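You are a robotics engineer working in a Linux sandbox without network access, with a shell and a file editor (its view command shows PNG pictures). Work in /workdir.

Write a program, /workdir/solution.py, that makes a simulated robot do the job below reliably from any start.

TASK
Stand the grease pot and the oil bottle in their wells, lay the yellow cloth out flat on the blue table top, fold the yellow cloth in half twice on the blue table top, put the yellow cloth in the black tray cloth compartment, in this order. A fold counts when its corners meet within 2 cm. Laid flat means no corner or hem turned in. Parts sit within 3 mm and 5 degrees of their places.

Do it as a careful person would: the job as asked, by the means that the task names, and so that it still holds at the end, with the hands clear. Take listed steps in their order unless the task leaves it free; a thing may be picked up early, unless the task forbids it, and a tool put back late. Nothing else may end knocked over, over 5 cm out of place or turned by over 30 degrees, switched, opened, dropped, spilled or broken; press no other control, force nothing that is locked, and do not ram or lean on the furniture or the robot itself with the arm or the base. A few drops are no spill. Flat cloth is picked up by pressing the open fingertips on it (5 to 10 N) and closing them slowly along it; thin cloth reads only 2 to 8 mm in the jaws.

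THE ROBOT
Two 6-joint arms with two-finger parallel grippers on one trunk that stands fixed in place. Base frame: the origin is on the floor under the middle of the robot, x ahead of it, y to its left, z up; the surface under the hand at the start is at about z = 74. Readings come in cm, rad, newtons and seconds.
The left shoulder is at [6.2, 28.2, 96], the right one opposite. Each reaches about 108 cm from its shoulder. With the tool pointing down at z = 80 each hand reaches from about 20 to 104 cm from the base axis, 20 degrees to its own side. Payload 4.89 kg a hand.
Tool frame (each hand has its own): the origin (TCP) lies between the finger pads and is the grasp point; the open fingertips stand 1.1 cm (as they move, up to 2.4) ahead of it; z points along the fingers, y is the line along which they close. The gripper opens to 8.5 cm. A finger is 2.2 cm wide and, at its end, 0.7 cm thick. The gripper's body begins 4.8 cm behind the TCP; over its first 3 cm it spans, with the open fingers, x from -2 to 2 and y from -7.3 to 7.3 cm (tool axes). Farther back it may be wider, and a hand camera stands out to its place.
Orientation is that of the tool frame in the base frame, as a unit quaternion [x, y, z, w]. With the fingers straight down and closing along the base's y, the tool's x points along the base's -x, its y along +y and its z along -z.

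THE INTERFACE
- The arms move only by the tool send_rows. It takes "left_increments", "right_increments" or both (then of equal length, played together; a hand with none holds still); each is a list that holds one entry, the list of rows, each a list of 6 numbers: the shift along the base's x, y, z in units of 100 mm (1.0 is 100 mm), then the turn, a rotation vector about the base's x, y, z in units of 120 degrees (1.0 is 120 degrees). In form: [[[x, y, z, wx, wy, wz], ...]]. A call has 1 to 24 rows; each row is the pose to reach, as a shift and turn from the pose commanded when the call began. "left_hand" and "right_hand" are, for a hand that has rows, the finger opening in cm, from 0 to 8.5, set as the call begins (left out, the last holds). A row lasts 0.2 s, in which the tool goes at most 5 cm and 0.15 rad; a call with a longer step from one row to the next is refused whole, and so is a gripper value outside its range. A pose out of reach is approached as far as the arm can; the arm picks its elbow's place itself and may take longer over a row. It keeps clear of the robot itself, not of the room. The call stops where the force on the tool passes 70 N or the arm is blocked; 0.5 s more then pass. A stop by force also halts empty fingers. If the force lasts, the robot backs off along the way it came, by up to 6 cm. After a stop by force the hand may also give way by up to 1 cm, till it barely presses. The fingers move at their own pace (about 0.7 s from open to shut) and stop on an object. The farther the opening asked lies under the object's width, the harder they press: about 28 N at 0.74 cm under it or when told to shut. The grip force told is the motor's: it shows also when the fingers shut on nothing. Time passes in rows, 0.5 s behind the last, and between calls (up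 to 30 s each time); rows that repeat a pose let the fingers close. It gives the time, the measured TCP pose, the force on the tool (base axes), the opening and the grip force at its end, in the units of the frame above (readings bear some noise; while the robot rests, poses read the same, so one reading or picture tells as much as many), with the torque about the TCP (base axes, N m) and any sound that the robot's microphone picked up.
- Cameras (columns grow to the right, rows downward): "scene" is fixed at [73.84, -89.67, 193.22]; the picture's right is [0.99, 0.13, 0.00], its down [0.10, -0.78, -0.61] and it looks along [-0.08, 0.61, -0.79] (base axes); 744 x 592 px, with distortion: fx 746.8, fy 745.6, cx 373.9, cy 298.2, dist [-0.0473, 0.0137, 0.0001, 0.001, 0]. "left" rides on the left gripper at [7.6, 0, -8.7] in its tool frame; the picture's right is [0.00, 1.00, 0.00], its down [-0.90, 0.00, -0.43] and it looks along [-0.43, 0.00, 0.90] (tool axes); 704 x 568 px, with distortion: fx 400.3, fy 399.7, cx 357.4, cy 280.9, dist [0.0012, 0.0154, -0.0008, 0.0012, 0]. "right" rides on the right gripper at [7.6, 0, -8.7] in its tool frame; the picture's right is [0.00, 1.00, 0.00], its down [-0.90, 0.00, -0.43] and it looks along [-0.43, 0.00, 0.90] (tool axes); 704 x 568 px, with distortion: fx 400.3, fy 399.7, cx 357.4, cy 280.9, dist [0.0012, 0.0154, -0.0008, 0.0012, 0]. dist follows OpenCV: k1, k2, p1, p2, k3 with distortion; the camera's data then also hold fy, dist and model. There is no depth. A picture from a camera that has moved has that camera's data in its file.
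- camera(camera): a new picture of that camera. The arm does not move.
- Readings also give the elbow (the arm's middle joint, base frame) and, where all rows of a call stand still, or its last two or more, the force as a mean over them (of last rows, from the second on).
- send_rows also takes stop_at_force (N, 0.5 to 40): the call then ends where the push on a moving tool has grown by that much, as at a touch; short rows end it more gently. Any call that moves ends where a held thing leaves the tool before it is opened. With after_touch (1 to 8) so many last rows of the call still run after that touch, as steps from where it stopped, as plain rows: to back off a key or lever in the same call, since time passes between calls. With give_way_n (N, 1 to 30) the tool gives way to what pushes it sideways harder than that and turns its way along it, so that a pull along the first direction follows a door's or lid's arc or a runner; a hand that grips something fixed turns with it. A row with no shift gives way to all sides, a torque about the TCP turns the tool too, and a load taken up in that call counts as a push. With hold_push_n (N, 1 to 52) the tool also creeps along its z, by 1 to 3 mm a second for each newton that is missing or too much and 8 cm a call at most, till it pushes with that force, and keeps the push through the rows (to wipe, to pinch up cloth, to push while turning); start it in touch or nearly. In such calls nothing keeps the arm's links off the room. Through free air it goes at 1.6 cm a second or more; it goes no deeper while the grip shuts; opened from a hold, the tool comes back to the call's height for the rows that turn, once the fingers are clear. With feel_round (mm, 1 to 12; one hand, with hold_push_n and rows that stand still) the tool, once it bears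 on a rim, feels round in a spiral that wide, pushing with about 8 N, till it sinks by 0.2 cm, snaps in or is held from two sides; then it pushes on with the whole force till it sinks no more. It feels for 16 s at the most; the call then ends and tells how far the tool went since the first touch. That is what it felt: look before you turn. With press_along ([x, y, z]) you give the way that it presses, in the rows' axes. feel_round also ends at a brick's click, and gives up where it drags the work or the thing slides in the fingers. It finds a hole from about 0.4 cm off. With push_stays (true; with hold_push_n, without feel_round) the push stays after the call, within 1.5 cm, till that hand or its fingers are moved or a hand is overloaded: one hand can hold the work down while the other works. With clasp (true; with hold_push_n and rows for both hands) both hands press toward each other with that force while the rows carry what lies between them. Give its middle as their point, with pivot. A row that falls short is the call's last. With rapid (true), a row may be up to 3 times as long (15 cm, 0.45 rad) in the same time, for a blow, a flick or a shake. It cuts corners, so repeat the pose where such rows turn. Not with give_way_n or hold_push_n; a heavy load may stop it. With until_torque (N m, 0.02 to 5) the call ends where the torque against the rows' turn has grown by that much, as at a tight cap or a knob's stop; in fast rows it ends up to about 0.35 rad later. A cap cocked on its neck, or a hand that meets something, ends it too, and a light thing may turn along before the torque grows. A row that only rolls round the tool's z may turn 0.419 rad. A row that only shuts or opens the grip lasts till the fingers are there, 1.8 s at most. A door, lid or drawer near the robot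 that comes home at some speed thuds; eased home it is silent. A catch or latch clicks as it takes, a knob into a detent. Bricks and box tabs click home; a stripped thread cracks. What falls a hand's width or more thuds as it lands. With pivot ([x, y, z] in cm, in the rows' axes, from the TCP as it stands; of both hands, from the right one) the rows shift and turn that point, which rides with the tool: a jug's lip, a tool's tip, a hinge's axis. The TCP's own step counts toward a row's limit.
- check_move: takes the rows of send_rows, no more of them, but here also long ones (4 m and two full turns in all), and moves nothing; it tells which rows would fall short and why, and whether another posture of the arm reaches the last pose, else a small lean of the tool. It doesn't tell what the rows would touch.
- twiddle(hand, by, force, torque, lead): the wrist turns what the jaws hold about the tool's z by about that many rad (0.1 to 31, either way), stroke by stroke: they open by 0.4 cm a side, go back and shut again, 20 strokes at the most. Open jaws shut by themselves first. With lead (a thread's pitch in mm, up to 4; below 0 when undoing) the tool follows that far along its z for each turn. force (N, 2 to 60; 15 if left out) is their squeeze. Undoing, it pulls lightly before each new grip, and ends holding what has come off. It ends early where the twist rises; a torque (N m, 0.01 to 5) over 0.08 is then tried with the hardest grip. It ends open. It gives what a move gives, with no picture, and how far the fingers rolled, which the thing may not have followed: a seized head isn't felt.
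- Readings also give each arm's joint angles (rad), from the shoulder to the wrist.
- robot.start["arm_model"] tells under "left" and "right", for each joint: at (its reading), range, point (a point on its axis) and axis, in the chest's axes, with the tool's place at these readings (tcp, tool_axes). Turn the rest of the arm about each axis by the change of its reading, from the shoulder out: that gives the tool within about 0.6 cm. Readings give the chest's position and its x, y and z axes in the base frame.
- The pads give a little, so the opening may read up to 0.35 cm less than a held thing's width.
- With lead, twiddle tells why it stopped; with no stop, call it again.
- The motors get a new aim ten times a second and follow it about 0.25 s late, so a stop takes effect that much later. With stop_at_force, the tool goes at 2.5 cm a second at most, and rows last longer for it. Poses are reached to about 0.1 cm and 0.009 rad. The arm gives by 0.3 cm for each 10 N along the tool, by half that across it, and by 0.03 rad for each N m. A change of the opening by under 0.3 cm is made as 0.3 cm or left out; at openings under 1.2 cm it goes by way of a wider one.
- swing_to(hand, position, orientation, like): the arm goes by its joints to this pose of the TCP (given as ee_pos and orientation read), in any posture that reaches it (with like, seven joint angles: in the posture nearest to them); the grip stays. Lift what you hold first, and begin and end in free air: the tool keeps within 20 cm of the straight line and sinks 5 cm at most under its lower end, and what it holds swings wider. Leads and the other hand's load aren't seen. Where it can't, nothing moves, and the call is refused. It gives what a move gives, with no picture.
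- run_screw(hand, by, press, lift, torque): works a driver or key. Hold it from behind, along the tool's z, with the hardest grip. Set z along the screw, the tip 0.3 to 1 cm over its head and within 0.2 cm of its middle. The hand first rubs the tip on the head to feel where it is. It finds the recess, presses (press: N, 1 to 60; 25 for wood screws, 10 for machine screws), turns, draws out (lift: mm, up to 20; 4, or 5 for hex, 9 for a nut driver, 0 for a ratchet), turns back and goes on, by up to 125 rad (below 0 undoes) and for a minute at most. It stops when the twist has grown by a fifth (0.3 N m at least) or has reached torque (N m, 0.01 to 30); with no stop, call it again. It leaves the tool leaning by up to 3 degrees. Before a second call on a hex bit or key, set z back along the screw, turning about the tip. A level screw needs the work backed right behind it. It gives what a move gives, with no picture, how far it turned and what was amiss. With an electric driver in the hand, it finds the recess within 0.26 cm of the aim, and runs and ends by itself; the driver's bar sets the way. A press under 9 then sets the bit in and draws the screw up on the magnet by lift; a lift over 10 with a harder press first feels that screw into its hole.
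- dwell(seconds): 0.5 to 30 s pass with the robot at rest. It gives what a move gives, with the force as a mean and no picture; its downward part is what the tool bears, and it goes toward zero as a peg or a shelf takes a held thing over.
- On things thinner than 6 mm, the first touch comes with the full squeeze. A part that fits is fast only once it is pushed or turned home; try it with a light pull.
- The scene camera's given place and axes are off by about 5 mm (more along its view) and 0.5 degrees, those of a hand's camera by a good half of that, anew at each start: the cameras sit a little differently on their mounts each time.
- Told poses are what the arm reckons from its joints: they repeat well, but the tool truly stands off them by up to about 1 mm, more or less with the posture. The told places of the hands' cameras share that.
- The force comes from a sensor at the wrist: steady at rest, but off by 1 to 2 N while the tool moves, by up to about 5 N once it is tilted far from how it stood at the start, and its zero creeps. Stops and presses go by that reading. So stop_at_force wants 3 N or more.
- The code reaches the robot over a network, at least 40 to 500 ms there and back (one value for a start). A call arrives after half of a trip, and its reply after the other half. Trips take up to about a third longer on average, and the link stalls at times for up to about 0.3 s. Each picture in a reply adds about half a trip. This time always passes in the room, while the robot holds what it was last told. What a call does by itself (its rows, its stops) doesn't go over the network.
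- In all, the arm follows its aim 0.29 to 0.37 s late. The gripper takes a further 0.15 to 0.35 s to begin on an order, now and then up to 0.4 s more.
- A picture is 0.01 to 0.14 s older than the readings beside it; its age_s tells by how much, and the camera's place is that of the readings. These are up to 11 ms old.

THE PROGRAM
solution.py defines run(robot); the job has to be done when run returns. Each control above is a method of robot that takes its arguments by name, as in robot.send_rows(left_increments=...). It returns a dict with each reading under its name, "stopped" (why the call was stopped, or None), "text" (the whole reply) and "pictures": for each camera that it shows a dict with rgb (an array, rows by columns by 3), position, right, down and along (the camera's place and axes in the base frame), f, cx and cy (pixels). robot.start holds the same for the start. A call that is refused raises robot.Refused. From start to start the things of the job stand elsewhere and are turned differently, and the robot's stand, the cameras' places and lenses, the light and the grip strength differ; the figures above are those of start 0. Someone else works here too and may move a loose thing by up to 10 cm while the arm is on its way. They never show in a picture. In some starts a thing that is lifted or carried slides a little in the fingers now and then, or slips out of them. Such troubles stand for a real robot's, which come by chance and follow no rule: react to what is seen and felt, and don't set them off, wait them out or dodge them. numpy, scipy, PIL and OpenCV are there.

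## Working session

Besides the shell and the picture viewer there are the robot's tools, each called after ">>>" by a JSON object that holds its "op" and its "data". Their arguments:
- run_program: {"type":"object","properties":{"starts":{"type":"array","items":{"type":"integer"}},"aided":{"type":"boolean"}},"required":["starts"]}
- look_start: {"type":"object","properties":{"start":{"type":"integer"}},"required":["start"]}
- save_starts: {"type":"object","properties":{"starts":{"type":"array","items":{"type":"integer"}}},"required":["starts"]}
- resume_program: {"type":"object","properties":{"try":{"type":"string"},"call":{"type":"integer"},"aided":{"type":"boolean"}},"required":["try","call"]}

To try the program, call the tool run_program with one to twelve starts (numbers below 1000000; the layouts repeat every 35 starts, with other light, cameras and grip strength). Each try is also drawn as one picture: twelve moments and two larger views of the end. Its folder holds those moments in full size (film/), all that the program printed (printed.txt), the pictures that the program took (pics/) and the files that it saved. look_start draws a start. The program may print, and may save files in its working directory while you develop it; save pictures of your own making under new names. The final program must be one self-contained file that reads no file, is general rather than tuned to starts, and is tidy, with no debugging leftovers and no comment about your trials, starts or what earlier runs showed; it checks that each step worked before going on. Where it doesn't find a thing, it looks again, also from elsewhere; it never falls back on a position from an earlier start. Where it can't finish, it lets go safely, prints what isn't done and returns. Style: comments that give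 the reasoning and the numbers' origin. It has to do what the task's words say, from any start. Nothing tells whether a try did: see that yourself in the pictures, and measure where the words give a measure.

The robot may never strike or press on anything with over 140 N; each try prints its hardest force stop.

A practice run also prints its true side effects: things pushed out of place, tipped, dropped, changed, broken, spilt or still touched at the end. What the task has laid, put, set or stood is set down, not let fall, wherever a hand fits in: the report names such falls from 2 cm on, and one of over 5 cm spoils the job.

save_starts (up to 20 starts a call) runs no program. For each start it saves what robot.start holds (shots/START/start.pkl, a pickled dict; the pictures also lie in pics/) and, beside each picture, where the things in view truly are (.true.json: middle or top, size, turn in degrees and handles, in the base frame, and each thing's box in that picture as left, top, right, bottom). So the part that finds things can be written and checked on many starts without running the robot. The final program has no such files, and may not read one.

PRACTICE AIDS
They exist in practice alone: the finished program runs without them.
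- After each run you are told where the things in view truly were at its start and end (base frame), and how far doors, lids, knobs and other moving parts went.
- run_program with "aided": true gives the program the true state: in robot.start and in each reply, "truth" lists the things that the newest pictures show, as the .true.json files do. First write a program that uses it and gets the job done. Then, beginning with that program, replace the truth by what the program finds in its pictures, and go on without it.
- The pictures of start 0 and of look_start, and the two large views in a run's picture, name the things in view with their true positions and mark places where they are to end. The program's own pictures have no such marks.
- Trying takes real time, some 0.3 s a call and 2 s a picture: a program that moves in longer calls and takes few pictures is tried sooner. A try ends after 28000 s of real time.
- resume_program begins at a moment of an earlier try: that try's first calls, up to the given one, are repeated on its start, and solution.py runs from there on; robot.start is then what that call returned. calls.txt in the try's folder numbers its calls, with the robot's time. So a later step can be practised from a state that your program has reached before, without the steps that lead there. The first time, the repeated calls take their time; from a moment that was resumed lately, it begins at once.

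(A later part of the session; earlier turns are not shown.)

```bash
cd /workdir && cat dev/d_parts.py
```

```text
# ---------------------------------------------------------------------------
# The grease pot and the oil bottle. Both are round, so each is found by the
# coloured mark on its top (lid, nozzle) and may be gripped from any side.
# ---------------------------------------------------------------------------

GREEN = (95, 165, 0.17, 0.15)  # hue from, hue to, least saturation, least brightness
RED = (340, 374, 0.45, 0.12)
AMBER = (25, 60, 0.45, 0.2)


class Part(NamedTuple):
    name: str
    width: float
    height: float
    mark: tuple
    mark_height: float
    mark_width: float
    well: tuple   # in the tray's frame
    bands: tuple  # of each colour on its side: (from, to, width), from the foot up


POT = Part("grease pot", 4.2, 5.4, GREEN, 5.0, 4.25, (-14.35, 1.78),
           ((GREEN, ((0.8, 3.4, 4.2), (4.2, 5.4, 4.2))),))
BOTTLE = Part("oil bottle", 3.0, 8.4, RED, 6.85, 1.5, (-14.35, -4.02),
              ((RED, ((6.0, 7.3, 1.5),)), (AMBER, ((0.0, 2.2, 3.0), (4.9, 5.7, 2.6)))))
PARTS = (POT, BOTTLE)
WELL_DEPTH = 1.9
HOLD_HEIGHT = 3.0  # fingertips over a part's foot: they clear the tray's 2.6 cm walls


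def foot_of(bench, xy):
    return TRAY_FLOOR if bench.tray.outside(xy) < 0 else TABLE_Z


def marks_in(bench, shot, part, near, size, z):
    """The patches over the blue top that have the colour of the part's mark."""
    view = TopView(shot, near, size, z, min(500 / size, 25))
    return [mark for mark in view.patches(view.hued(*part.mark), 1) if mark.whole and mark.length < 8
            and np.all(mark.middle > bench.low - 1) and np.all(mark.middle < bench.high + 1)]


def part_in(bench, shot, part, near, size):
    """Where the shot shows the part upright, or None."""
    found = [mark for floor in (TABLE_Z, TRAY_FLOOR) for mark in marks_in(bench, shot, part, near, size, floor + part.mark_height)
             if abs(mark.width - part.mark_width) < 0.5 and foot_of(bench, mark.middle) == floor]
    if not found:
        return None
    xy = max(found, key=lambda mark: mark.area).middle
    bench.posts[part.name] = xy, part.width / 2, TRAY_FLOOR + part.height
    return xy


def find_part(bench, wanted):
    """The part's rough place, from one view over the blue top after another. The other part is noted on the way."""
    places, hints, middle = {}, [], (bench.low + bench.high) / 2
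    for offset, yaw in (((0, 18), 0), ((-14, 20), 0), ((14, 14), 0.5), ((0, -14), 0), ((-12, 0), -0.8), ((14, -12), 0)):
        shot = bench.look(bench.nearer(middle + offset), middle + offset, 52, yaw)
        hints += marks_in(bench, shot, wanted, middle + offset, 80, TABLE_Z + wanted.width / 2)
        for part in PARTS:
            xy = part_in(bench, shot, part, middle + offset, 80)
            if xy is not None:
                places.setdefault(part, xy)
        if len(places) == len(PARTS):
            break
    if wanted not in places and not hints:
        raise Trouble(f"the {wanted.name} is not to be seen on the blue top")
    return places[wanted] if wanted in places else max(hints, key=lambda mark: mark.area).middle


def lying_in(bench, shot, part, near):
    """The middle of the part and the way from its foot to its top, if its bands show lying down in the shot."""
    view = TopView(shot, near, 24, foot_of(bench, near) + part.width / 2, 6)
    offsets = np.dstack(np.mgrid[-32:33, -32:33]) / view.scale
    best = 0.42, None  # a perfect match scores 1
    for angle in np.arange(0, 2 * np.pi, 0.05):
        along, aside = offsets @ towards(angle) + part.height / 2, np.abs(offsets @ left_of(towards(angle)))
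        around = (along > -0.6) & (along < part.height + 0.6) & (aside < part.width / 2 + 0.6)
        score = 0
        for colour, bands in part.bands:
            banded = np.any([(along > low) & (along < high) & (aside < width / 2) for low, high, width in bands], axis=0)
            pattern = banded / banded.sum() - (around & ~banded) / (around & ~banded).sum()
            score = score + cv2.filter2D(view.hued(*colour).astype(float), -1, pattern) / len(part.bands)
        if score.max() > best[0]:
            best = score.max(), (view.origin + np.divide(divmod(score.argmax(), len(score)), view.scale), towards(angle))
    log('LYING', part.name, round(best[0], 2), best[1], TRUTH.get(part.name))  # DEV
    return best[1]


def lies_down(bench, part, near):
    """As lying_in. Seen at a slant an upright part looks like a lying one, so two views have to agree."""
    shots = [bench.look(bench.nearer(near), near, 30, yaw) for yaw in (-1.3, 1.3)]
    tops = [part_in(bench, shot, part, near, 24) for shot in shots]
    if all(top is not None for top in tops) and dist(*tops) < 0.3:
        return None
    first, second = (lying_in(bench, shot, part, near) for shot in shots)
    if first is None or second is None or dist(first[0], second[0]) > 1.3 or dist(first[1], second[1]) > 0.3:
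        return None
    return (first[0] + second[0]) / 2, unit(first[1] + second[1])


def grip_at(xy, floor, yaw, lean):
    """The pose that holds an upright part standing at xy.

    The fingers lean only about the line along which they close, so the pads
    stay upright; their middle, 1.2 cm behind the tips, lies on the part's axis.
    """
    way = towards(yaw)
    return pose(xy + 1.2 * np.sin(lean) * way, floor + HOLD_HEIGHT + 1.1 * abs(np.sin(lean)), yaw, lean * way)


def carry_way(bench, hand, part, pick, place):
    """The lowest way from pick to over the well that clears everything, or None: a short fall if the part slips."""
    for lift in (4.7, 6.8, 9.9):  # over the tray, the pot, the bottle
        ends = [raised(pick, lift), raised(place, pick[2] + lift - place[2])]
        way = [ends[0], *between(*ends, 12)]
        for k, p in enumerate(way):
            p[4:] = (pick[4:] @ towards(pick[3])) * towards(p[3])  # keeps the part upright
        low_posts = [(xy, radius) for name, (xy, radius, top) in bench.posts.items()
                     if name != part.name and top > TABLE_Z + lift - 0.5]
        if all(Arm(hand, p).fits and bench.room(hand, p, part.width, part.name) > 0.8
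               and all(dist(p[:2], xy) > radius + part.width / 2 + 1.2 for xy, radius in low_posts) for p in way):
            return way
    return None


def plan_carry(bench, part, xy):
    """The hand, the yaws at the part and at the well, and the lean, with the most room and the least lean."""
    well, plans = bench.tray.point(part.well), []
    for hand, quarter, lean in itertools.product(HANDS, (-1, 1), np.arange(-0.6, 0.61, 0.1)):
        yaw_in = bench.tray.turn + quarter * np.pi / 2  # jaws across the row of wells
        place = grip_at(well, TRAY_FLOOR, yaw_in, lean)
        if not Arm(hand, place).fits or bench.room(hand, place, part.width + 0.8, part.name) < 0.4:
            continue
        for yaw in np.arange(-2.4, 2.41, 0.3):
            pick = grip_at(xy, foot_of(bench, xy), yaw, lean)
            if Arm(hand, pick).fits and Arm(hand, pick).stretch < LONGEST - 1.5:
                room = bench.room(hand, pick, part.width + 2.4, part.name)
                cost = 8 * abs(lean) + 0.3 * abs(yaw - yaw_in) + Arm(hand, pick).stretch / 40 - min(room, 2.5)
                if room > 0.2:
                    plans.append((cost, hand, yaw, yaw_in, lean, pick, place))
    for _, hand, yaw, yaw_in, lean, pick, place in sorted(plans, key=lambda plan: plan[0]):
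        if carry_way(bench, hand, part, pick, place):
            return hand, yaw, yaw_in, lean
    raise Trouble(f"the {part.name} cannot be reached")


def holds(body, hand, part):
    return body.squeeze(hand) > 5 and abs(body.gap(hand) - part.width) < 0.5


def let_go(body, hand, part):
    body.set_jaws({hand: part.width + 0.9})
    backwards = np.r_[-axes_of(body.at(hand))[:, 2], 0, 0, 0]
    body.follow({hand: [raised(body.at(hand) + 3 * backwards, up) for up in (0, part.height - HOLD_HEIGHT)]}, speed=1.5)


def pick_up(bench, hand, part, xy, yaw, lean):
    """Grips the part; gives the pose, or None if the part is not (or no longer) there."""
    body = bench.body
    xy = part_in(bench, bench.look(hand, xy, 24, yaw), part, xy, 24)
    if xy is None:
        return None
    pick = grip_at(xy, foot_of(bench, xy), yaw, lean)
    over = raised(pick, part.height - HOLD_HEIGHT + 1.5)
    if not Arm(hand, pick).fits or bench.room(hand, pick, part.width + 2.4, part.name) < 0:
        return None
    bench.travel({hand: over})
    body.set_jaws({hand: part.width + 2.4})
    still = part_in(bench, bench.shoot(hand), part, xy, 12)
    log('PART', part.name, xy.round(2), still, TRUTH.get(part.name, {}).get('centre'))  # DEV
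    if still is None or dist(still, xy) > 0.7:
        return None
    if body.move({hand: pick}, speed=0.5, stop_at_force=5):
        body.set_jaws({hand: part.width - 0.5})  # a firm grip that does not squeeze the bottle out
        if holds(body, hand, part):
            return pick
    body.set_jaws({hand: part.width + 2.4})
    body.move({hand: over}, speed=1.5)
    return None


def lower_into_well(body, hand, place):
    """Lowers the held part till it touches. On the well's rim it tries again in a ring round the aim.

    A part that has slid down in the fingers touches higher, on the rim and in
    the well alike; then the well shows as the deeper of two levels.
    """
    def touch(offset):
        aim = place + [*offset, 0, 0, 0, 0]
        body.move({hand: raised(aim, body.at(hand)[2] - aim[2])}, speed=1)
        body.move({hand: raised(aim, -0.5)}, speed=0.3, stop_at_force=4)
        log('LOWER', offset.round(2), round(body.at(hand)[2] - place[2], 2))  # DEV
        return body.at(hand)[2] - place[2]

    offsets = [np.zeros(2)] + [radius * towards(k * np.pi / 3 + 3 * radius) for radius in (0.17, 0.34, 0.52) for k in (0, 3, 1, 4, 2, 5)]
    levels = []
    for offset in offsets:
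        levels.append(touch(offset))
        if levels[-1] < max(WELL_DEPTH - 0.5, max(levels) - 1.2):
            return True
        body.move({hand: raised(body.at(hand), WELL_DEPTH + 0.3)}, speed=1)
        if min(levels) < levels[-1] - 1.2:
            if touch(offsets[np.argmin(levels)]) < levels[-1] - 1.2:
                return True
            body.move({hand: raised(body.at(hand), WELL_DEPTH + 0.3)}, speed=1)
            levels = [levels[-1]] * len(levels)
    return False


def plan_standing_up(bench, part, middle, upwards):
    """The hand and its poses that take a lying part and stand it in the empty cloth compartment, beside the label.

    The fingers lean towards the foot as they grip. A quarter turn about the line
    along which they close stands the part up and leaves them leaning the other way.
    Where that is out of reach, the part is only brought there, still lying.
    """
    floor, spot, plans = foot_of(bench, middle), bench.tray.point((5, 0)), []
    held = middle + (HOLD_HEIGHT - part.height / 2) * upwards
    for hand, half_turns, lean, aside in itertools.product(HANDS, (-1, 0, 1), np.arange(-0.7, 1, 0.2), (0, -0.8, 0.8, -1.6, 1.6)):
        tips = max(0.3 + 1.1 * abs(np.sin(lean)), part.width / 2 - 1)
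        past = (part.width / 2 - tips) / np.cos(lean)  # the tips, beyond the part's axis
        pick = pose(held - past * np.sin(lean) * upwards + aside * left_of(upwards), floor + tips,
                    heading(upwards) + half_turns * np.pi, -lean * upwards)
        if not Arm(hand, raised(pick, 6)).fits or bench.room(hand, pick, part.width + 2.4, part.name) < -0.4:
            continue
        for swing, lift, stands in itertools.product(np.arange(-3, 3.1, 0.5), (7.5, 13.5), (False, True)[:1 + (lean > 0.25)]):
            rest, way = stands * np.pi / 2 - lean, towards(heading(upwards) + swing)
            height = (HOLD_HEIGHT if stands else part.width / 2) - past * np.cos(rest)
            place = pose(spot + past * np.sin(rest) * way, TRAY_FLOOR + height, pick[3] + swing, rest * way)
            cost = abs(lean - 0.7) + 0.1 * abs(swing) if stands else 12 + abs(lean) + way[0]
            plans.append((cost + 2 * abs(aside) + lift / 3, hand, pick, place, lift))
    for _, hand, pick, place, lift in sorted(plans, key=lambda plan: plan[0]):
        ends = [raised(p, TABLE_Z + lift - p[2]) for p in (pick, place)]
        way = [ends[0], *between(*ends, 10), place]
        posts = [xy for name, (xy, _, _) in bench.posts.items() if name != part.name and lift < 13]
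        if all(Arm(hand, p).fits and bench.room(hand, p, part.width, part.name) > 0.3
               and all(dist(p[:2], xy) > part.height for xy in posts) for p in way[::-1]):
            return hand, pick, way
    raise Trouble(f"the {part.name} has fallen over where it cannot be taken")


def stand_up(bench, part, middle, upwards):
    body = bench.body
    bench.posts.pop(part.name, None)
    hand, pick, way = plan_standing_up(bench, part, middle, upwards)
    log('STANDUP', hand, pick.round(2), way[-1].round(2))  # DEV
    bench.travel({hand: way[0], other(hand): PARK[other(hand)]}, {hand: part.width + 2.4})
    body.move({hand: pick}, speed=0.5, stop_at_force=5)
    body.set_jaws({hand: part.width - 0.5})
    if holds(body, hand, part):
        body.follow({hand: way[:-1]}, speed=2)
    set_down(body, hand, part)


def set_down(body, hand, part):
    """Lowers the part, if it is still held, till it touches, and lets go."""
    if holds(body, hand, part):
        body.move({hand: raised(body.at(hand), TABLE_Z + 1 - body.at(hand)[2])}, speed=0.5, stop_at_force=4)
    let_go(body, hand, part)


def stand_in_well(bench, part):
    body = bench.body
    for attempt in range(10):
        xy = find_part(bench, part)
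        lying = lies_down(bench, part, xy) if attempt else None
        if lying:
            stand_up(bench, part, *lying)
            continue
        hand, yaw, yaw_in, lean = plan_carry(bench, part, xy)
        log('PLAN', part.name, hand, np.round([yaw, yaw_in, lean], 2), xy.round(1))  # DEV
        # Seen by the same hand, turned as at the well, so that the camera's last errors cancel.
        bench.find_tray(hand, yaw_in)
        pick = pick_up(bench, hand, part, xy, yaw, lean)
        if pick is None:
            continue
        place = grip_at(bench.tray.point(part.well), TRAY_FLOOR, yaw_in, lean)
        way = carry_way(bench, hand, part, pick, place)
        if way and body.move({hand: way[0]}, speed=1.5) and body.follow({hand: way[1:]}, speed=3) and holds(body, hand, part):
            if lower_into_well(body, hand, place):
                let_go(body, hand, part)
                if in_well(bench, hand, part, yaw_in):
                    return
                continue
            body.follow({hand: way[::-1]}, speed=3)
        set_down(body, hand, part)
    raise Trouble(f"the {part.name} does not go into its well")


def in_well(bench, hand, part, yaw=0.0):
    shot = bench.find_tray(hand, yaw)
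    well = bench.tray.point(part.well)
    xy = part_in(bench, shot, part, well, 16)
    log('INWELL', part.name, None if xy is None else (xy - well).round(2), well.round(2), TRUTH.get(part.name, {}).get('centre'))  # DEV
    return xy is not None and dist(xy, well) < 0.45
```

```bash
cd /workdir && cat dev/0_head.py dev/a_core.py
```

```text
"""Stands the grease pot and the oil bottle in their wells, lays the yellow cloth
out flat, folds it in half twice and puts it in the tray's cloth compartment.

Each step is looked at afterwards and done again if it has not worked.
"""
import itertools
from typing import NamedTuple

import cv2
import numpy as np
from scipy.ndimage import gaussian_filter
from scipy.optimize import least_squares
from scipy.spatial.transform import Rotation

HANDS = ("left", "right")
SIDE = {"left": 1.0, "right": -1.0}
UP = np.array([0.0, 0.0, 1.0])


class Trouble(Exception):
    """A step cannot be finished; the message says why."""


# ---------------------------------------------------------------------------
# Geometry. Lengths are in cm and angles in rad, in the base frame.
# A hand's pose is [x, y, z, yaw, lean x, lean y]: the place of the shut
# fingertips, the turn about the vertical, and the way in which the fingers
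# lean off the vertical, times the angle. At yaw 0 the jaws close along y and
# the hand's camera is on the robot's side of the fingers.
# ---------------------------------------------------------------------------

TIP = 2.45  # shut fingertips ahead of the TCP (robot data; a touch reads the same)
FINGERS_DOWN = np.diag([-1.0, 1.0, -1.0])


def unit(v):
    return np.asarray(v, float) / max(np.linalg.norm(v), 1e-9)


def dist(a, b):
    return float(np.linalg.norm(np.subtract(a, b)))


def heading(v):
    return float(np.arctan2(v[1], v[0]))


def towards(angle):
    return np.array([np.cos(angle), np.sin(angle)])


def left_of(v):
    return np.array([-v[1], v[0]])


def wrap(angle, period=2 * np.pi):
    return (angle + period / 2) % period - period / 2


def pose(xy, z, yaw=0.0, lean=(0.0, 0.0)):
    return np.array([xy[0], xy[1], z, yaw, lean[0], lean[1]], float)


def raised(p, by):
    return p + [0, 0, by, 0, 0, 0]


def axes_of(p):
    """The tool's axes at pose p, as columns."""
    lean = cv2.Rodrigues(np.array([p[5], -p[4], 0.0]))[0]
    return lean @ cv2.Rodrigues(UP * p[3])[0] @ FINGERS_DOWN


def tcp_of(p):
    return p[:3] - TIP * axes_of(p)[:, 2]


def between(a, b, count):
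    """count poses from a (left out) to b."""
    return [a + (b - a) * k / count for k in range(1, count + 1)]


# ---------------------------------------------------------------------------
# The arms' shape, to choose poses that are in reach and clear of each other,
# the table and the wall. The lengths are those of robot.start["arm_model"].
# ---------------------------------------------------------------------------

ARM_FOOT = np.array([6.0, 42.0, 96.0])  # left arm's first axis, at shoulder height
SHOULDER_IN, WRIST_IN = 13.8, 13.3      # offsets out of the arm's plane
UPPER_ARM, FOREARM, WRIST_LINK, WRIST_TO_TCP = 42.5, 39.2, 10.0, 24.2
LONGEST = 80.0     # of 81.7 stretched out; beyond it the elbow has to race
ROLL_LIMIT = 2.9   # the last joint ends at 3.05


class Arm:
    """One arm's posture (elbow up, as it starts) with its hand at pose p."""

    def __init__(self, hand, p):
        side, tool = SIDE[hand], axes_of(p)
        foot = ARM_FOOT * [1, side, 1]
        tcp = p[:3] - TIP * tool[:, 2]
        wrist = tcp - WRIST_TO_TCP * tool[:, 2]
        span = max(dist(wrist[:2], foot[:2]), WRIST_IN + 1)
        self.bearing = heading(wrist - foot) + side * np.arcsin(WRIST_IN / span)
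        ahead = np.append(towards(self.bearing), 0)
        across = np.append(left_of(ahead), 0)
        link = unit(np.cross(tool[:, 2], across))
        inner = wrist - WRIST_LINK * link
        outer = inner + side * WRIST_IN * across
        self.stretch = dist(outer, foot)
        cosine = (UPPER_ARM**2 + self.stretch**2 - FOREARM**2) / (2 * UPPER_ARM * self.stretch)
        rise = np.arctan2(outer[2] - foot[2], (outer - foot) @ ahead) + np.arccos(np.clip(cosine, -1, 1))
        elbow = foot + UPPER_ARM * (np.cos(rise) * ahead + np.sin(rise) * UP)
        inwards = -side * SHOULDER_IN * across
        self.fits = 22 < self.stretch <= LONGEST and abs(p[3] - self.bearing) < ROLL_LIMIT

        def on_tool(x, y, z):
            return tcp + tool @ [x, y, z]

        # Rods (from, to, radius); the joints' housings overhang by about 2 cm.
        self.rods = [
            (foot + inwards, elbow + inwards, 6.5),
            (elbow, outer, 5.0),
            (outer + 2 * side * across, inner, 5.0),
            (inner - 2 * link, wrist, 5.0),
            (wrist - 2 * tool[:, 2], on_tool(0, 0, -10), 4.5),
            (on_tool(0, 0, -11), on_tool(7.6, 0, -9.7), 2.8),  # camera
            (on_tool(0, -5, -6), on_tool(0, 5, -6), 2.3),      # knuckles
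        ]

    def balls(self):
        """The rods as rows of (x, y, z, radius)."""
        rows = []
        for a, b, radius in self.rods:
            along = np.linspace(0, 1, int(dist(a, b) / 4) + 2)[:, None]
            rows.append(np.column_stack([a + along * (b - a), np.full(len(along), radius)]))
        return np.vstack(rows)


def fingers_at(p, gap):
    """The two fingers as rows of (x, y, z, radius); they thicken towards the knuckles."""
    tool = axes_of(p)
    return np.array([[*(p[:3] + tool @ [0, side * (gap / 2 + out), -back]), radius]
                     for side in (-1, 1) for out, back, radius in ((0.1, 1.2, 1.1), (0.3, 3, 1.2), (1.2, 5, 1.7))])


def clearance(left, right):
    """The least gap between the two arms at these poses."""
    a, b = Arm("left", left).balls(), Arm("right", right).balls()
    gaps = np.linalg.norm(a[:, None, :3] - b[None, :, :3], axis=2) - a[:, None, 3] - b[None, :, 3]
    return float(gaps.min())


def within_reach(hand, p, along=None, most=1.0):
    """p, leaning outwards by as little as brings it into reach.

    A lean pulls the wrist back towards the shoulder. With along (a unit
    vector), the fingers lean only along that line.
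    """
    outwards = unit(p[:2] - ARM_FOOT[:2] * [1, SIDE[hand]])
    way = outwards if along is None else along * np.sign(along @ outwards)
    for angle in np.arange(0, most + 0.01, 0.04):
        leaning = p + np.r_[0, 0, 0, 0, angle * way]
        if Arm(hand, leaning).stretch <= LONGEST - 0.5:
            break
    return leaning


# ---------------------------------------------------------------------------
# Moving and feeling
# ---------------------------------------------------------------------------

ROW_TURN = 0.13  # rad in a row, of the 0.15 allowed
OPEN = 8.5


class Body:
    """The robot's controls, in terms of poses."""

    def __init__(self, robot):
        self.robot = robot
        self.readings = robot.start

    def at(self, hand):
        tool = Rotation.from_quat(self.readings[hand + "_orientation"]).as_matrix()
        fingers = tool[:, 2]
        lean = unit(fingers[:2]) * np.arccos(np.clip(-fingers[2], -1, 1))
        upright = cv2.Rodrigues(np.array([-lean[1], lean[0], 0.0]))[0] @ tool
        tip = np.array(self.readings[hand + "_ee_pos"]) + TIP * fingers
        p = pose(tip, tip[2], heading(-upright[:, 0]), lean)
        bearing = Arm(hand, p).bearing
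        p[3] = bearing + wrap(p[3] - bearing)  # the side on which the last joint stands
        return p

    def gap(self, hand):
        return self.readings[hand + "_finger_gap"]

    def squeeze(self, hand):
        return self.readings[hand + "_grasp_force"]

    def force(self, hand):
        return np.array(self.readings[hand + "_contact_force"])

    def send(self, rows, jaws=None, **options):
        for hand, hand_rows in rows.items():
            options[hand + "_increments"] = [hand_rows]
            if jaws and hand in jaws:
                options[hand + "_hand"] = float(np.clip(jaws[hand], 0, OPEN))
        self.readings = self.robot.send_rows(**options)

    def stay(self, hands, rows=1, jaws=None, **options):
        self.send({hand: [[0.0] * 6] * rows for hand in hands}, jaws, **options)

    def set_jaws(self, jaws):
        self.stay(list(jaws), 1, jaws)

    def follow(self, paths, speed=4.5, jaws=None, **options):
        """Takes each hand through its poses (equally many for both), at speed cm a row.

        Tells whether the hands arrived without a stop.
        """
        paths = {hand: np.array([self.at(hand), *poses]) for hand, poses in paths.items()}
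        costs = []
        for path in paths.values():
            steps = np.diff(path, axis=0)
            turns = np.linalg.norm(steps[:, 3:], axis=1)
            shifts = np.linalg.norm(steps[:, :3], axis=1) + TIP * np.linalg.norm(steps[:, 4:], axis=1)
            costs.append(np.maximum(shifts / speed, turns / ROW_TURN))
        marks = np.r_[0, np.cumsum(np.max(costs, axis=0) + 1e-6)]
        count = int(np.ceil(marks[-1]))
        samples = np.linspace(0, marks[-1], count + 1)[1:]
        for part in np.array_split(samples, int(np.ceil(count / 24))):
            rows, goals = {}, {}
            for hand, path in paths.items():
                now = self.at(hand)
                poses = np.column_stack([np.interp(part, marks, column) for column in path.T])
                rows[hand] = [self.row(now, p) for p in poses]
                goals[hand] = poses[-1]
            self.send(rows, jaws, **options)
            short = any(dist(self.at(hand)[:3], goal[:3]) > 1.0 or abs(self.at(hand)[3] - goal[3]) > 0.1
                        for hand, goal in goals.items())
            if self.readings["stopped"] or short:
                return False
        return True

    def carry(self, paths, speed):
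        """As follow, but goes on after a stop: a call also ends where a hand loses its hold."""
        if not self.follow(paths, speed):
            misses = sum(np.linalg.norm(np.array(path)[:, :3] - self.at(hand)[:3], axis=1) for hand, path in paths.items())
            rest = min(np.argmin(misses) + 1, len(misses) - 1)
            self.follow({hand: path[rest:] for hand, path in paths.items()}, speed)

    def move(self, goals, speed=4.5, jaws=None, **options):
        return self.follow({hand: [p] for hand, p in goals.items()}, speed, jaws, **options)

    @staticmethod
    def row(start, goal):
        """A row of send_rows: its units are 10 cm and 120 degrees."""
        turn = Rotation.from_matrix(axes_of(goal) @ axes_of(start).T).as_rotvec()
        return [*map(float, (tcp_of(goal) - tcp_of(start)) / 10), *map(float, turn / np.radians(120))]

    def picture(self, camera):
        return self.robot.camera(camera=camera)["pictures"][camera]
```

```bash
cd /workdir && cat dev/b_vision.py dev/c_bench.py
```

```text
# ---------------------------------------------------------------------------
# Seeing. All measuring is done with the hands' cameras, in top views: pictures
# redrawn as they fall on a level plane of known height.
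# ---------------------------------------------------------------------------

TABLE_Z = 74.0
CAMERA_AT = np.array([7.6, 0.0, -8.7])  # tool frame
SIGHT = unit([-0.21, 0.0, 0.98])        # middle of the picture's part above the fingers


def viewpoint(hand, xy, height, yaw=0.0, slant=(0.0, 0.0)):
    """A pose from which the hand's camera, so high over the table, looks at xy; slant is a lean of the hand."""
    target = np.append(xy, TABLE_Z)
    outwards = unit(target[:2] - ARM_FOOT[:2] * [1, SIDE[hand]])
    for angle in np.arange(0, 0.9, 0.05):
        p = pose((0, 0), 0, yaw, slant + angle * outwards)
        tool = axes_of(p)
        ray = tool @ SIGHT
        p[:3] = target + ray * height / ray[2] - tool @ CAMERA_AT + TIP * tool[:, 2]
        if Arm(hand, p).stretch <= LONGEST - 1:
            break
    return p


class Shot:
    """A hand camera's picture with its geometry."""

    def __init__(self, picture, hand_pose, gap, mount):
        self.rgb = np.asarray(picture["rgb"], np.uint8)
        self.told_axes = np.array([picture["right"], picture["down"], picture["along"]], float)
        self.told_place = np.array(picture["position"], float)
        self.lens = np.array([[picture["f"], 0, picture["cx"]], [0, picture["fy"], picture["cy"]], [0, 0, 1]])
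        self.distortion = np.array(picture["dist"], float)
        self.remount(mount)
        self.free = self.past_fingers(hand_pose, gap)

    def remount(self, mount):
        """Allows for the camera's true seat: a shift and a turn in its own axes."""
        self.place = self.told_place + mount[:3] @ self.told_axes
        self.axes = cv2.Rodrigues(mount[3:])[0] @ self.told_axes

    def pixels(self, points):
        x, y, depth = np.moveaxis((np.asarray(points) - self.place) @ self.axes.T, -1, 0)
        x, y = (np.clip(v / np.maximum(depth, 1e-3), -3, 3) for v in (x, y))
        k1, k2, p1, p2, k3 = self.distortion
        r2 = x * x + y * y
        swell = 1 + r2 * (k1 + r2 * (k2 + r2 * k3))
        bent = np.stack([x * swell + 2 * p1 * x * y + p2 * (r2 + 2 * x * x),
                         y * swell + 2 * p2 * x * y + p1 * (r2 + 2 * y * y)], axis=-1)
        return bent * self.lens.diagonal()[:2] + self.lens[:2, 2]

    def on_level(self, pixels, z):
        """Where the pixels' rays meet the height z."""
        flat = cv2.undistortPoints(np.asarray(pixels, float).reshape(-1, 1, 2), self.lens, self.distortion)[:, 0]
        rays = np.column_stack([flat, np.ones(len(flat))]) @ self.axes
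        return (self.place + rays * ((z - self.place[2]) / rays[:, 2:]))[:, :2]

    def past_fingers(self, hand_pose, gap):
        """The pixels that the hand itself does not cover, from slightly generous boxes round its parts."""
        inner = gap / 2 - 0.3
        parts = [[(x, y, z) for x in (-3.9, 3.9) for y in (-4.5, 4.5) for z in (-6.0, -8)]]
        for side in (-1, 1):
            parts.append([(x, side * y, z) for x in (-1.4, 1.4) for y in (inner, inner + 1.8) for z in (2.6 - gap / 7, -3)])
            parts.append([(x, side * y, z) for x in (-2.0, 2.0) for y, z in
                          ((inner, -2.4), (inner + 2.2, -2.0), (7.2, -6), (2.0, -6))])
        free = np.ones(self.rgb.shape[:2], np.uint8)
        for corners in parts:
            outline = self.pixels(tcp_of(hand_pose) + np.array(corners) @ axes_of(hand_pose).T)
            cv2.fillConvexPoly(free, cv2.convexHull(outline.astype(np.int32)), 0)
        return free


class TopView:
    """A square of a shot as it falls on the height z; rows run along x, columns along y."""

    def __init__(self, shot, middle, size, z, scale):
        self.shot, self.z, self.scale = shot, z, scale
        self.origin = np.asarray(middle, float) - size / 2
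        steps = np.arange(int(size * scale)) / scale
        x, y = np.meshgrid(self.origin[0] + steps, self.origin[1] + steps, indexing="ij")
        where = shot.pixels(np.dstack([x, y, np.full(x.shape, z)])).astype(np.float32)
        smooth = cv2.GaussianBlur(shot.rgb.astype(np.float32) / 255, (0, 0), 0.7)
        self.rgb = cv2.remap(smooth, where, None, cv2.INTER_LINEAR, borderMode=cv2.BORDER_REPLICATE)
        self.seen = cv2.remap(shot.free, where, None, cv2.INTER_NEAREST) > 0
        self.hue, self.colour, self.light = cv2.split(cv2.cvtColor(self.rgb, cv2.COLOR_RGB2HSV))
        self.places = np.dstack([x, y])

    def hued(self, low, high, colour, light=0.12):
        """The places whose hue lies from low to high degrees, at this saturation or more."""
        return self.seen & ((self.hue - low) % 360 < high - low) & (self.colour > colour) & (self.light > light)

    def yellow(self):
        """The cloth's colour, which pales where the picture is over-exposed."""
        return self.hued(33, 68, 0.33, 0.15) | self.hued(42, 80, 0.13, 0.85)

    def within(self, low, high):
        return np.all((self.places > low) & (self.places < high), axis=2)

    def inside(self, patch, margin):
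        """The places that lie inside the patch by this margin."""
        mask = np.zeros(self.seen.shape, np.uint8)
        cv2.fillPoly(mask, [np.round((patch.outline - self.origin) * self.scale)[:, ::-1].astype(np.int32)], 1)
        return cv2.erode(mask, disc(margin * self.scale)) > 0

    def patches(self, mask, least, join=0.0):
        """The patches of mask of at least this area, largest first; gaps narrower than join are bridged."""
        mask = mask.astype(np.uint8)
        if join:
            mask = cv2.morphologyEx(mask, cv2.MORPH_CLOSE, disc(join / 2 * self.scale))
        hidden = cv2.dilate((~self.seen).astype(np.uint8), disc(2), borderValue=1)
        found = [Patch(self, self.origin + c[:, 0, ::-1] / self.scale, not hidden[c[:, 0, 1], c[:, 0, 0]].any())
                 for c in cv2.findContours(mask, cv2.RETR_EXTERNAL, cv2.CHAIN_APPROX_NONE)[0]
                 if cv2.contourArea(c) >= least * self.scale**2]
        return sorted(found, key=lambda patch: -patch.area)


def disc(radius):
    return cv2.getStructuringElement(cv2.MORPH_ELLIPSE, (2 * int(radius) + 1,) * 2)


class Patch:
    """An outline on the level of a top view; whole tells that none of it is out of sight."""

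    def __init__(self, view, outline, whole):
        self.view, self.outline, self.whole = view, outline, whole
        self.points = self.outline.astype(np.float32)
        moments = cv2.moments(self.points)
        self.area = moments["m00"]
        self.middle = np.array([moments["m10"], moments["m01"]]) / max(self.area, 1e-9)
        self.box = cv2.boxPoints(cv2.minAreaRect(self.points)).astype(float)
        self.width, self.length = sorted(dist(self.box[1], corner) for corner in self.box[[0, 2]])

    def depth_of(self, xy):
        """How far inside the outline xy lies."""
        return cv2.pointPolygonTest(self.points, (float(xy[0]), float(xy[1])), True)


# ---------------------------------------------------------------------------
# The bench: the blue top, the tray on it, and how the cameras truly sit.
# The tray's measures were taken from top views; x runs from its wells to its
# cloth compartment, and the origin is the middle of its CLOTH label.
# ---------------------------------------------------------------------------

TOP_SIZE = np.array([69.0, 72.4])
TRAY_FLOOR, TRAY_RIM = TABLE_Z + 0.4, TABLE_Z + 3.0
TRAY_LOW, TRAY_HIGH = np.array([-17.7, -10.75]), np.array([11.3, 10.75])
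COMPARTMENT = np.array([21.6, 20.6])
TRAY_AIM = (-7.2, 3.8)  # where a camera looks to see the labels


class Label(NamedTuple):
    place: tuple
    length: float
    width: float


CLOTH_LABEL = Label((0.0, 0.0), 7.05, 2.05)
GREASE_LABEL = Label((-14.35, 7.62), 4.45, 1.5)
OIL_LABEL = Label((-14.33, -8.26), 2.95, 1.6)


class Tray:
    def __init__(self, origin, turn):
        self.origin, self.turn = origin, turn
        self.axes = np.array([towards(turn), left_of(towards(turn))])

    @classmethod
    def from_labels(cls, places, middles):
        """The second label, next to the wells, gives the place; both give the turn."""
        turn = wrap(heading(middles[1] - middles[0]) - heading(places[1] - places[0]))
        return cls(middles[1] - cls(np.zeros(2), turn).point(places[1]), turn)

    def point(self, xy):
        return self.origin + np.asarray(xy) @ self.axes

    def local(self, xy):
        return (np.asarray(xy) - self.origin) @ self.axes.T

    def outside(self, xy):
        """How far outside the tray the points xy lie."""
        return np.max(np.maximum(TRAY_LOW - self.local(xy), self.local(xy) - TRAY_HIGH), axis=-1)

    def inside(self, xy):
        """How far inside the cloth compartment they lie."""
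        return np.min(COMPARTMENT / 2 - np.abs(self.local(xy)), axis=-1)


def labels_in(shot, near, size=44):
    """Two labels that the shot shows in full: their places on the tray and their middles. None without two."""
    view = TopView(shot, near, size, TRAY_FLOOR, 16)
    ground = cv2.morphologyEx(cv2.blur(view.light, (5, 5)), cv2.MORPH_OPEN, np.ones((53, 53), np.uint8))
    slips = [slip for contrast in (1.6, 2.2)  # glare on the tray passes the first
             for slip in view.patches(view.seen & (view.colour < 0.3) & (view.light > contrast * ground), 3, join=0.3)]

    def like(label):
        """Till the camera's seat is known, lengths may be off by 4 in 100."""
        return [slip for slip in slips if slip.whole and abs(slip.width - label.width) < 0.25
                and abs(slip.length - label.length) < 0.15 + 0.04 * label.length]

    for labels in ((CLOTH_LABEL, GREASE_LABEL), (OIL_LABEL, GREASE_LABEL), (CLOTH_LABEL, OIL_LABEL)):
        places = np.array([label.place for label in labels])
        for pair in itertools.product(*map(like, labels)):
            middles = np.array([slip.box.mean(0) for slip in pair])
            along = Tray.from_labels(places, middles).axes[0]
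            crosswise = all(np.ptp(slip.box @ along) < slip.width + 0.5 for slip in pair)
            if crosswise and abs(dist(*middles) / dist(*places) - 1) < 0.06:
                return places, middles
    return None


def fit_mounts(sightings):
    """Each camera's true seat, the tray, and the worst misfit, from labels seen from several sides.

    A seat is off by about 0.25 cm and 0.005 rad (robot data); an arm by 0.05 cm.
    """
    pixels = [shot.pixels(np.column_stack([middles, [TRAY_FLOOR] * 2])) for _, shot, (_, middles) in sightings]
    usual = np.tile([0.25, 0.25, 0.45, 0.005, 0.005, 0.005], 2)

    def unpack(guess):
        return dict(zip(HANDS, (guess[:12] * usual).reshape(2, 6))), Tray(guess[12:14], guess[14])

    def misfit(guess):
        (mounts, tray), errors = unpack(guess), [guess[:12]]
        for (hand, shot, (places, _)), seen in zip(sightings, pixels):
            shot.remount(mounts[hand])
            errors.append((shot.on_level(seen, TRAY_FLOOR) - tray.point(places)).ravel() / 0.05)
        return np.concatenate(errors)

    first = Tray.from_labels(*sightings[0][2])
    best = least_squares(misfit, np.r_[np.zeros(12), first.origin, first.turn], loss="soft_l1").x
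    return *unpack(best), np.abs(misfit(best)[12:]).max() * 0.05


def blue_top_in(shots):
    """The blue top's least and greatest x and y, and the middle of the tray on it; None if not all is seen."""
    views = [TopView(shot, (70, -10), 130, TABLE_Z, 4) for shot in shots]
    blue_votes = 0
    for view in views:
        # Against the top's own colourfulness, since a camera's cast can tint greys blue.
        bluish, chroma = view.hued(185, 230, 0.1), view.colour * view.light
        blue_votes = blue_votes + (bluish & (chroma > (0.35 * np.percentile(chroma[bluish], 80) if bluish.any() else 1)))
    voters = np.sum([view.seen for view in views], axis=0)
    blue = blue_votes > voters / 2.5
    tops = view.patches(cv2.morphologyEx(blue.astype(np.uint8), cv2.MORPH_OPEN, np.ones((11, 11), np.uint8)), 1500)
    if not tops:
        return None
    low, high = tops[0].outline.min(0), tops[0].outline.max(0)
    if np.abs(high - low - TOP_SIZE).max() > 3:
        return None
    cloth = np.any([view.yellow() & (view.light > 0.4) for view in views], axis=0)
    rest = (voters > 0) & view.within(low, high) & ~blue & ~cloth
    trays = view.patches(cv2.morphologyEx(rest.astype(np.uint8), cv2.MORPH_OPEN, disc(10)), 300)
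    return (low, high, trays[0].middle) if trays else None


# Out of the other arm's way and of its camera's sight.
PARK = {hand: pose((35, 52 * SIDE[hand]), TABLE_Z + 38, 0.3 * SIDE[hand]) for hand in HANDS}
TRAVEL_Z = TABLE_Z + 12  # over the tallest thing on the top, the bottle in its well


def other(hand):
    return HANDS[hand == "left"]


class Bench:
    """What the robot knows of the room, and the moves through free air that depend on it."""

    def __init__(self, body):
        self.body = body
        self.mounts = {hand: np.zeros(6) for hand in HANDS}
        self.low = self.high = self.tray = None
        self.posts = {}  # upright things by name: (xy, radius, top)

    def room(self, hand, p, gap=None, but=None):
        """The least gap between an arm at pose p and the room; with gap, its fingers count too."""
        balls = Arm(hand, p).balls()
        least = min(np.min(self.high[0] - balls[:, 0] - balls[:, 3]), np.min(balls[:, 2] - balls[:, 3] - TABLE_Z))
        if gap is not None:
            balls = np.vstack([balls, fingers_at(p, gap)])
        blocks = [(np.linalg.norm(balls[:, :2] - xy, axis=1) - radius, top)
                  for name, (xy, radius, top) in self.posts.items() if name != but]
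        walls = np.maximum(self.tray.outside(balls[:, :2]), self.tray.inside(balls[:, :2]))
        for aside, top in blocks + [(walls, TRAY_RIM)]:
            least = min(least, np.min(np.hypot(np.maximum(aside, 0), np.maximum(balls[:, 2] - top, 0)) - balls[:, 3]))
        return float(least)

    def ways_to(self, goals):
        """Each hand's poses up, across and down to its goal, and the least gap between the arms on the way."""
        ways = {}
        for hand in HANDS:
            now = self.body.at(hand)
            ends = [raised(p, max(TRAVEL_Z - p[2], 0)) for p in (now, goals.get(hand, now))]
            across = [within_reach(hand, p) for p in between(*ends, 8)[:-1]]
            ways[hand] = [ends[0], *across, ends[1], goals[hand]] if hand in goals else [now] * 10
        return {hand: ways[hand] for hand in goals}, min(map(clearance, ways["left"], ways["right"]))

    def travel(self, goals, jaws=None):
        """Takes empty hands to their goals. Where the arms would meet, they first go aside."""
        if self.ways_to(goals)[1] < 1.5:
            for hand in sorted(HANDS, key=lambda hand: hand in goals):
                if hand not in goals or self.ways_to(goals)[1] < 1.5:
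                    self.body.follow(self.ways_to({hand: PARK[hand]})[0])
        if not self.body.follow(self.ways_to(goals)[0], jaws=jaws) and not self.body.move(goals, 2, jaws):
            raise Trouble("an arm is held up on its way")

    def shoot(self, hand):
        return Shot(self.body.picture(hand), self.body.at(hand), self.body.gap(hand), self.mounts[hand])

    def look(self, hand, xy, height, yaw=0.0, slant=(0.0, 0.0)):
        self.travel({hand: viewpoint(hand, xy, height, yaw, slant), other(hand): PARK[other(hand)]}, {hand: OPEN})
        return self.shoot(hand)

    def nearer(self, xy):
        return min(HANDS, key=lambda hand: dist(xy, ARM_FOOT[:2] * [1, SIDE[hand]]))

    def survey(self):
        """Finds the blue top from high up, with more views till all of it is seen; gives the tray's rough middle."""
        shots = []
        for x, spread in ((39, 26), (60, 24), (34, 38), (72, 36)):
            self.travel({hand: viewpoint(hand, (x, spread * SIDE[hand] - 6), 62) for hand in HANDS}, dict.fromkeys(HANDS, OPEN))
            shots += [self.shoot(hand) for hand in HANDS]
            found = blue_top_in(shots)
            if found:
                self.low, self.high, tray_middle = found
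                return tray_middle
        raise Trouble("the blue top with the tray is not to be seen")

    def calibrate(self):
        """Fits the cameras' seats to the tray's labels, seen from several sides and heights."""
        for _ in range(3):
            near, sightings = self.survey(), []
            for hand in HANDS:
                bearing = Arm(hand, pose(near, TRAVEL_Z)).bearing
                for turn, height in ((-1.9, 34), (-0.8, 46), (0.0, 30), (0.9, 42), (1.9, 32)):
                    shot = self.look(hand, near, height, bearing + turn)
                    labels = labels_in(shot, near)
                    if labels is not None:
                        near = Tray.from_labels(*labels).point(TRAY_AIM)
                        sightings.append((hand, shot, labels))
            if all(sum(seen[0] == hand for seen in sightings) >= 3 for hand in HANDS):
                mounts, tray, worst = fit_mounts(sightings)
                log('CALIB', len(sightings), tray.origin.round(2), round(tray.turn, 3), round(worst, 2), self.low.round(1), self.high.round(1))  # DEV
                if worst < 0.25:  # else the tray was moved meanwhile
                    self.mounts, self.tray = mounts, tray
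                    return
        raise Trouble("the tray's labels are not to be made out")

    def find_tray(self, hand, yaw=0.0):
        """Measures the tray anew, since it stands loose; gives the shot."""
        near = self.tray.point(TRAY_AIM)
        for height, turn in ((30, 0), (42, 0), (48, 1.0), (48, -1.0)):
            shot = self.look(hand, near, height, turn or yaw)
            labels = labels_in(shot, near)
            if labels is not None:
                self.tray = Tray.from_labels(*labels)
                return shot
            if height == 42:
                near = self.survey()
        raise Trouble("the tray's labels are not to be made out")
```

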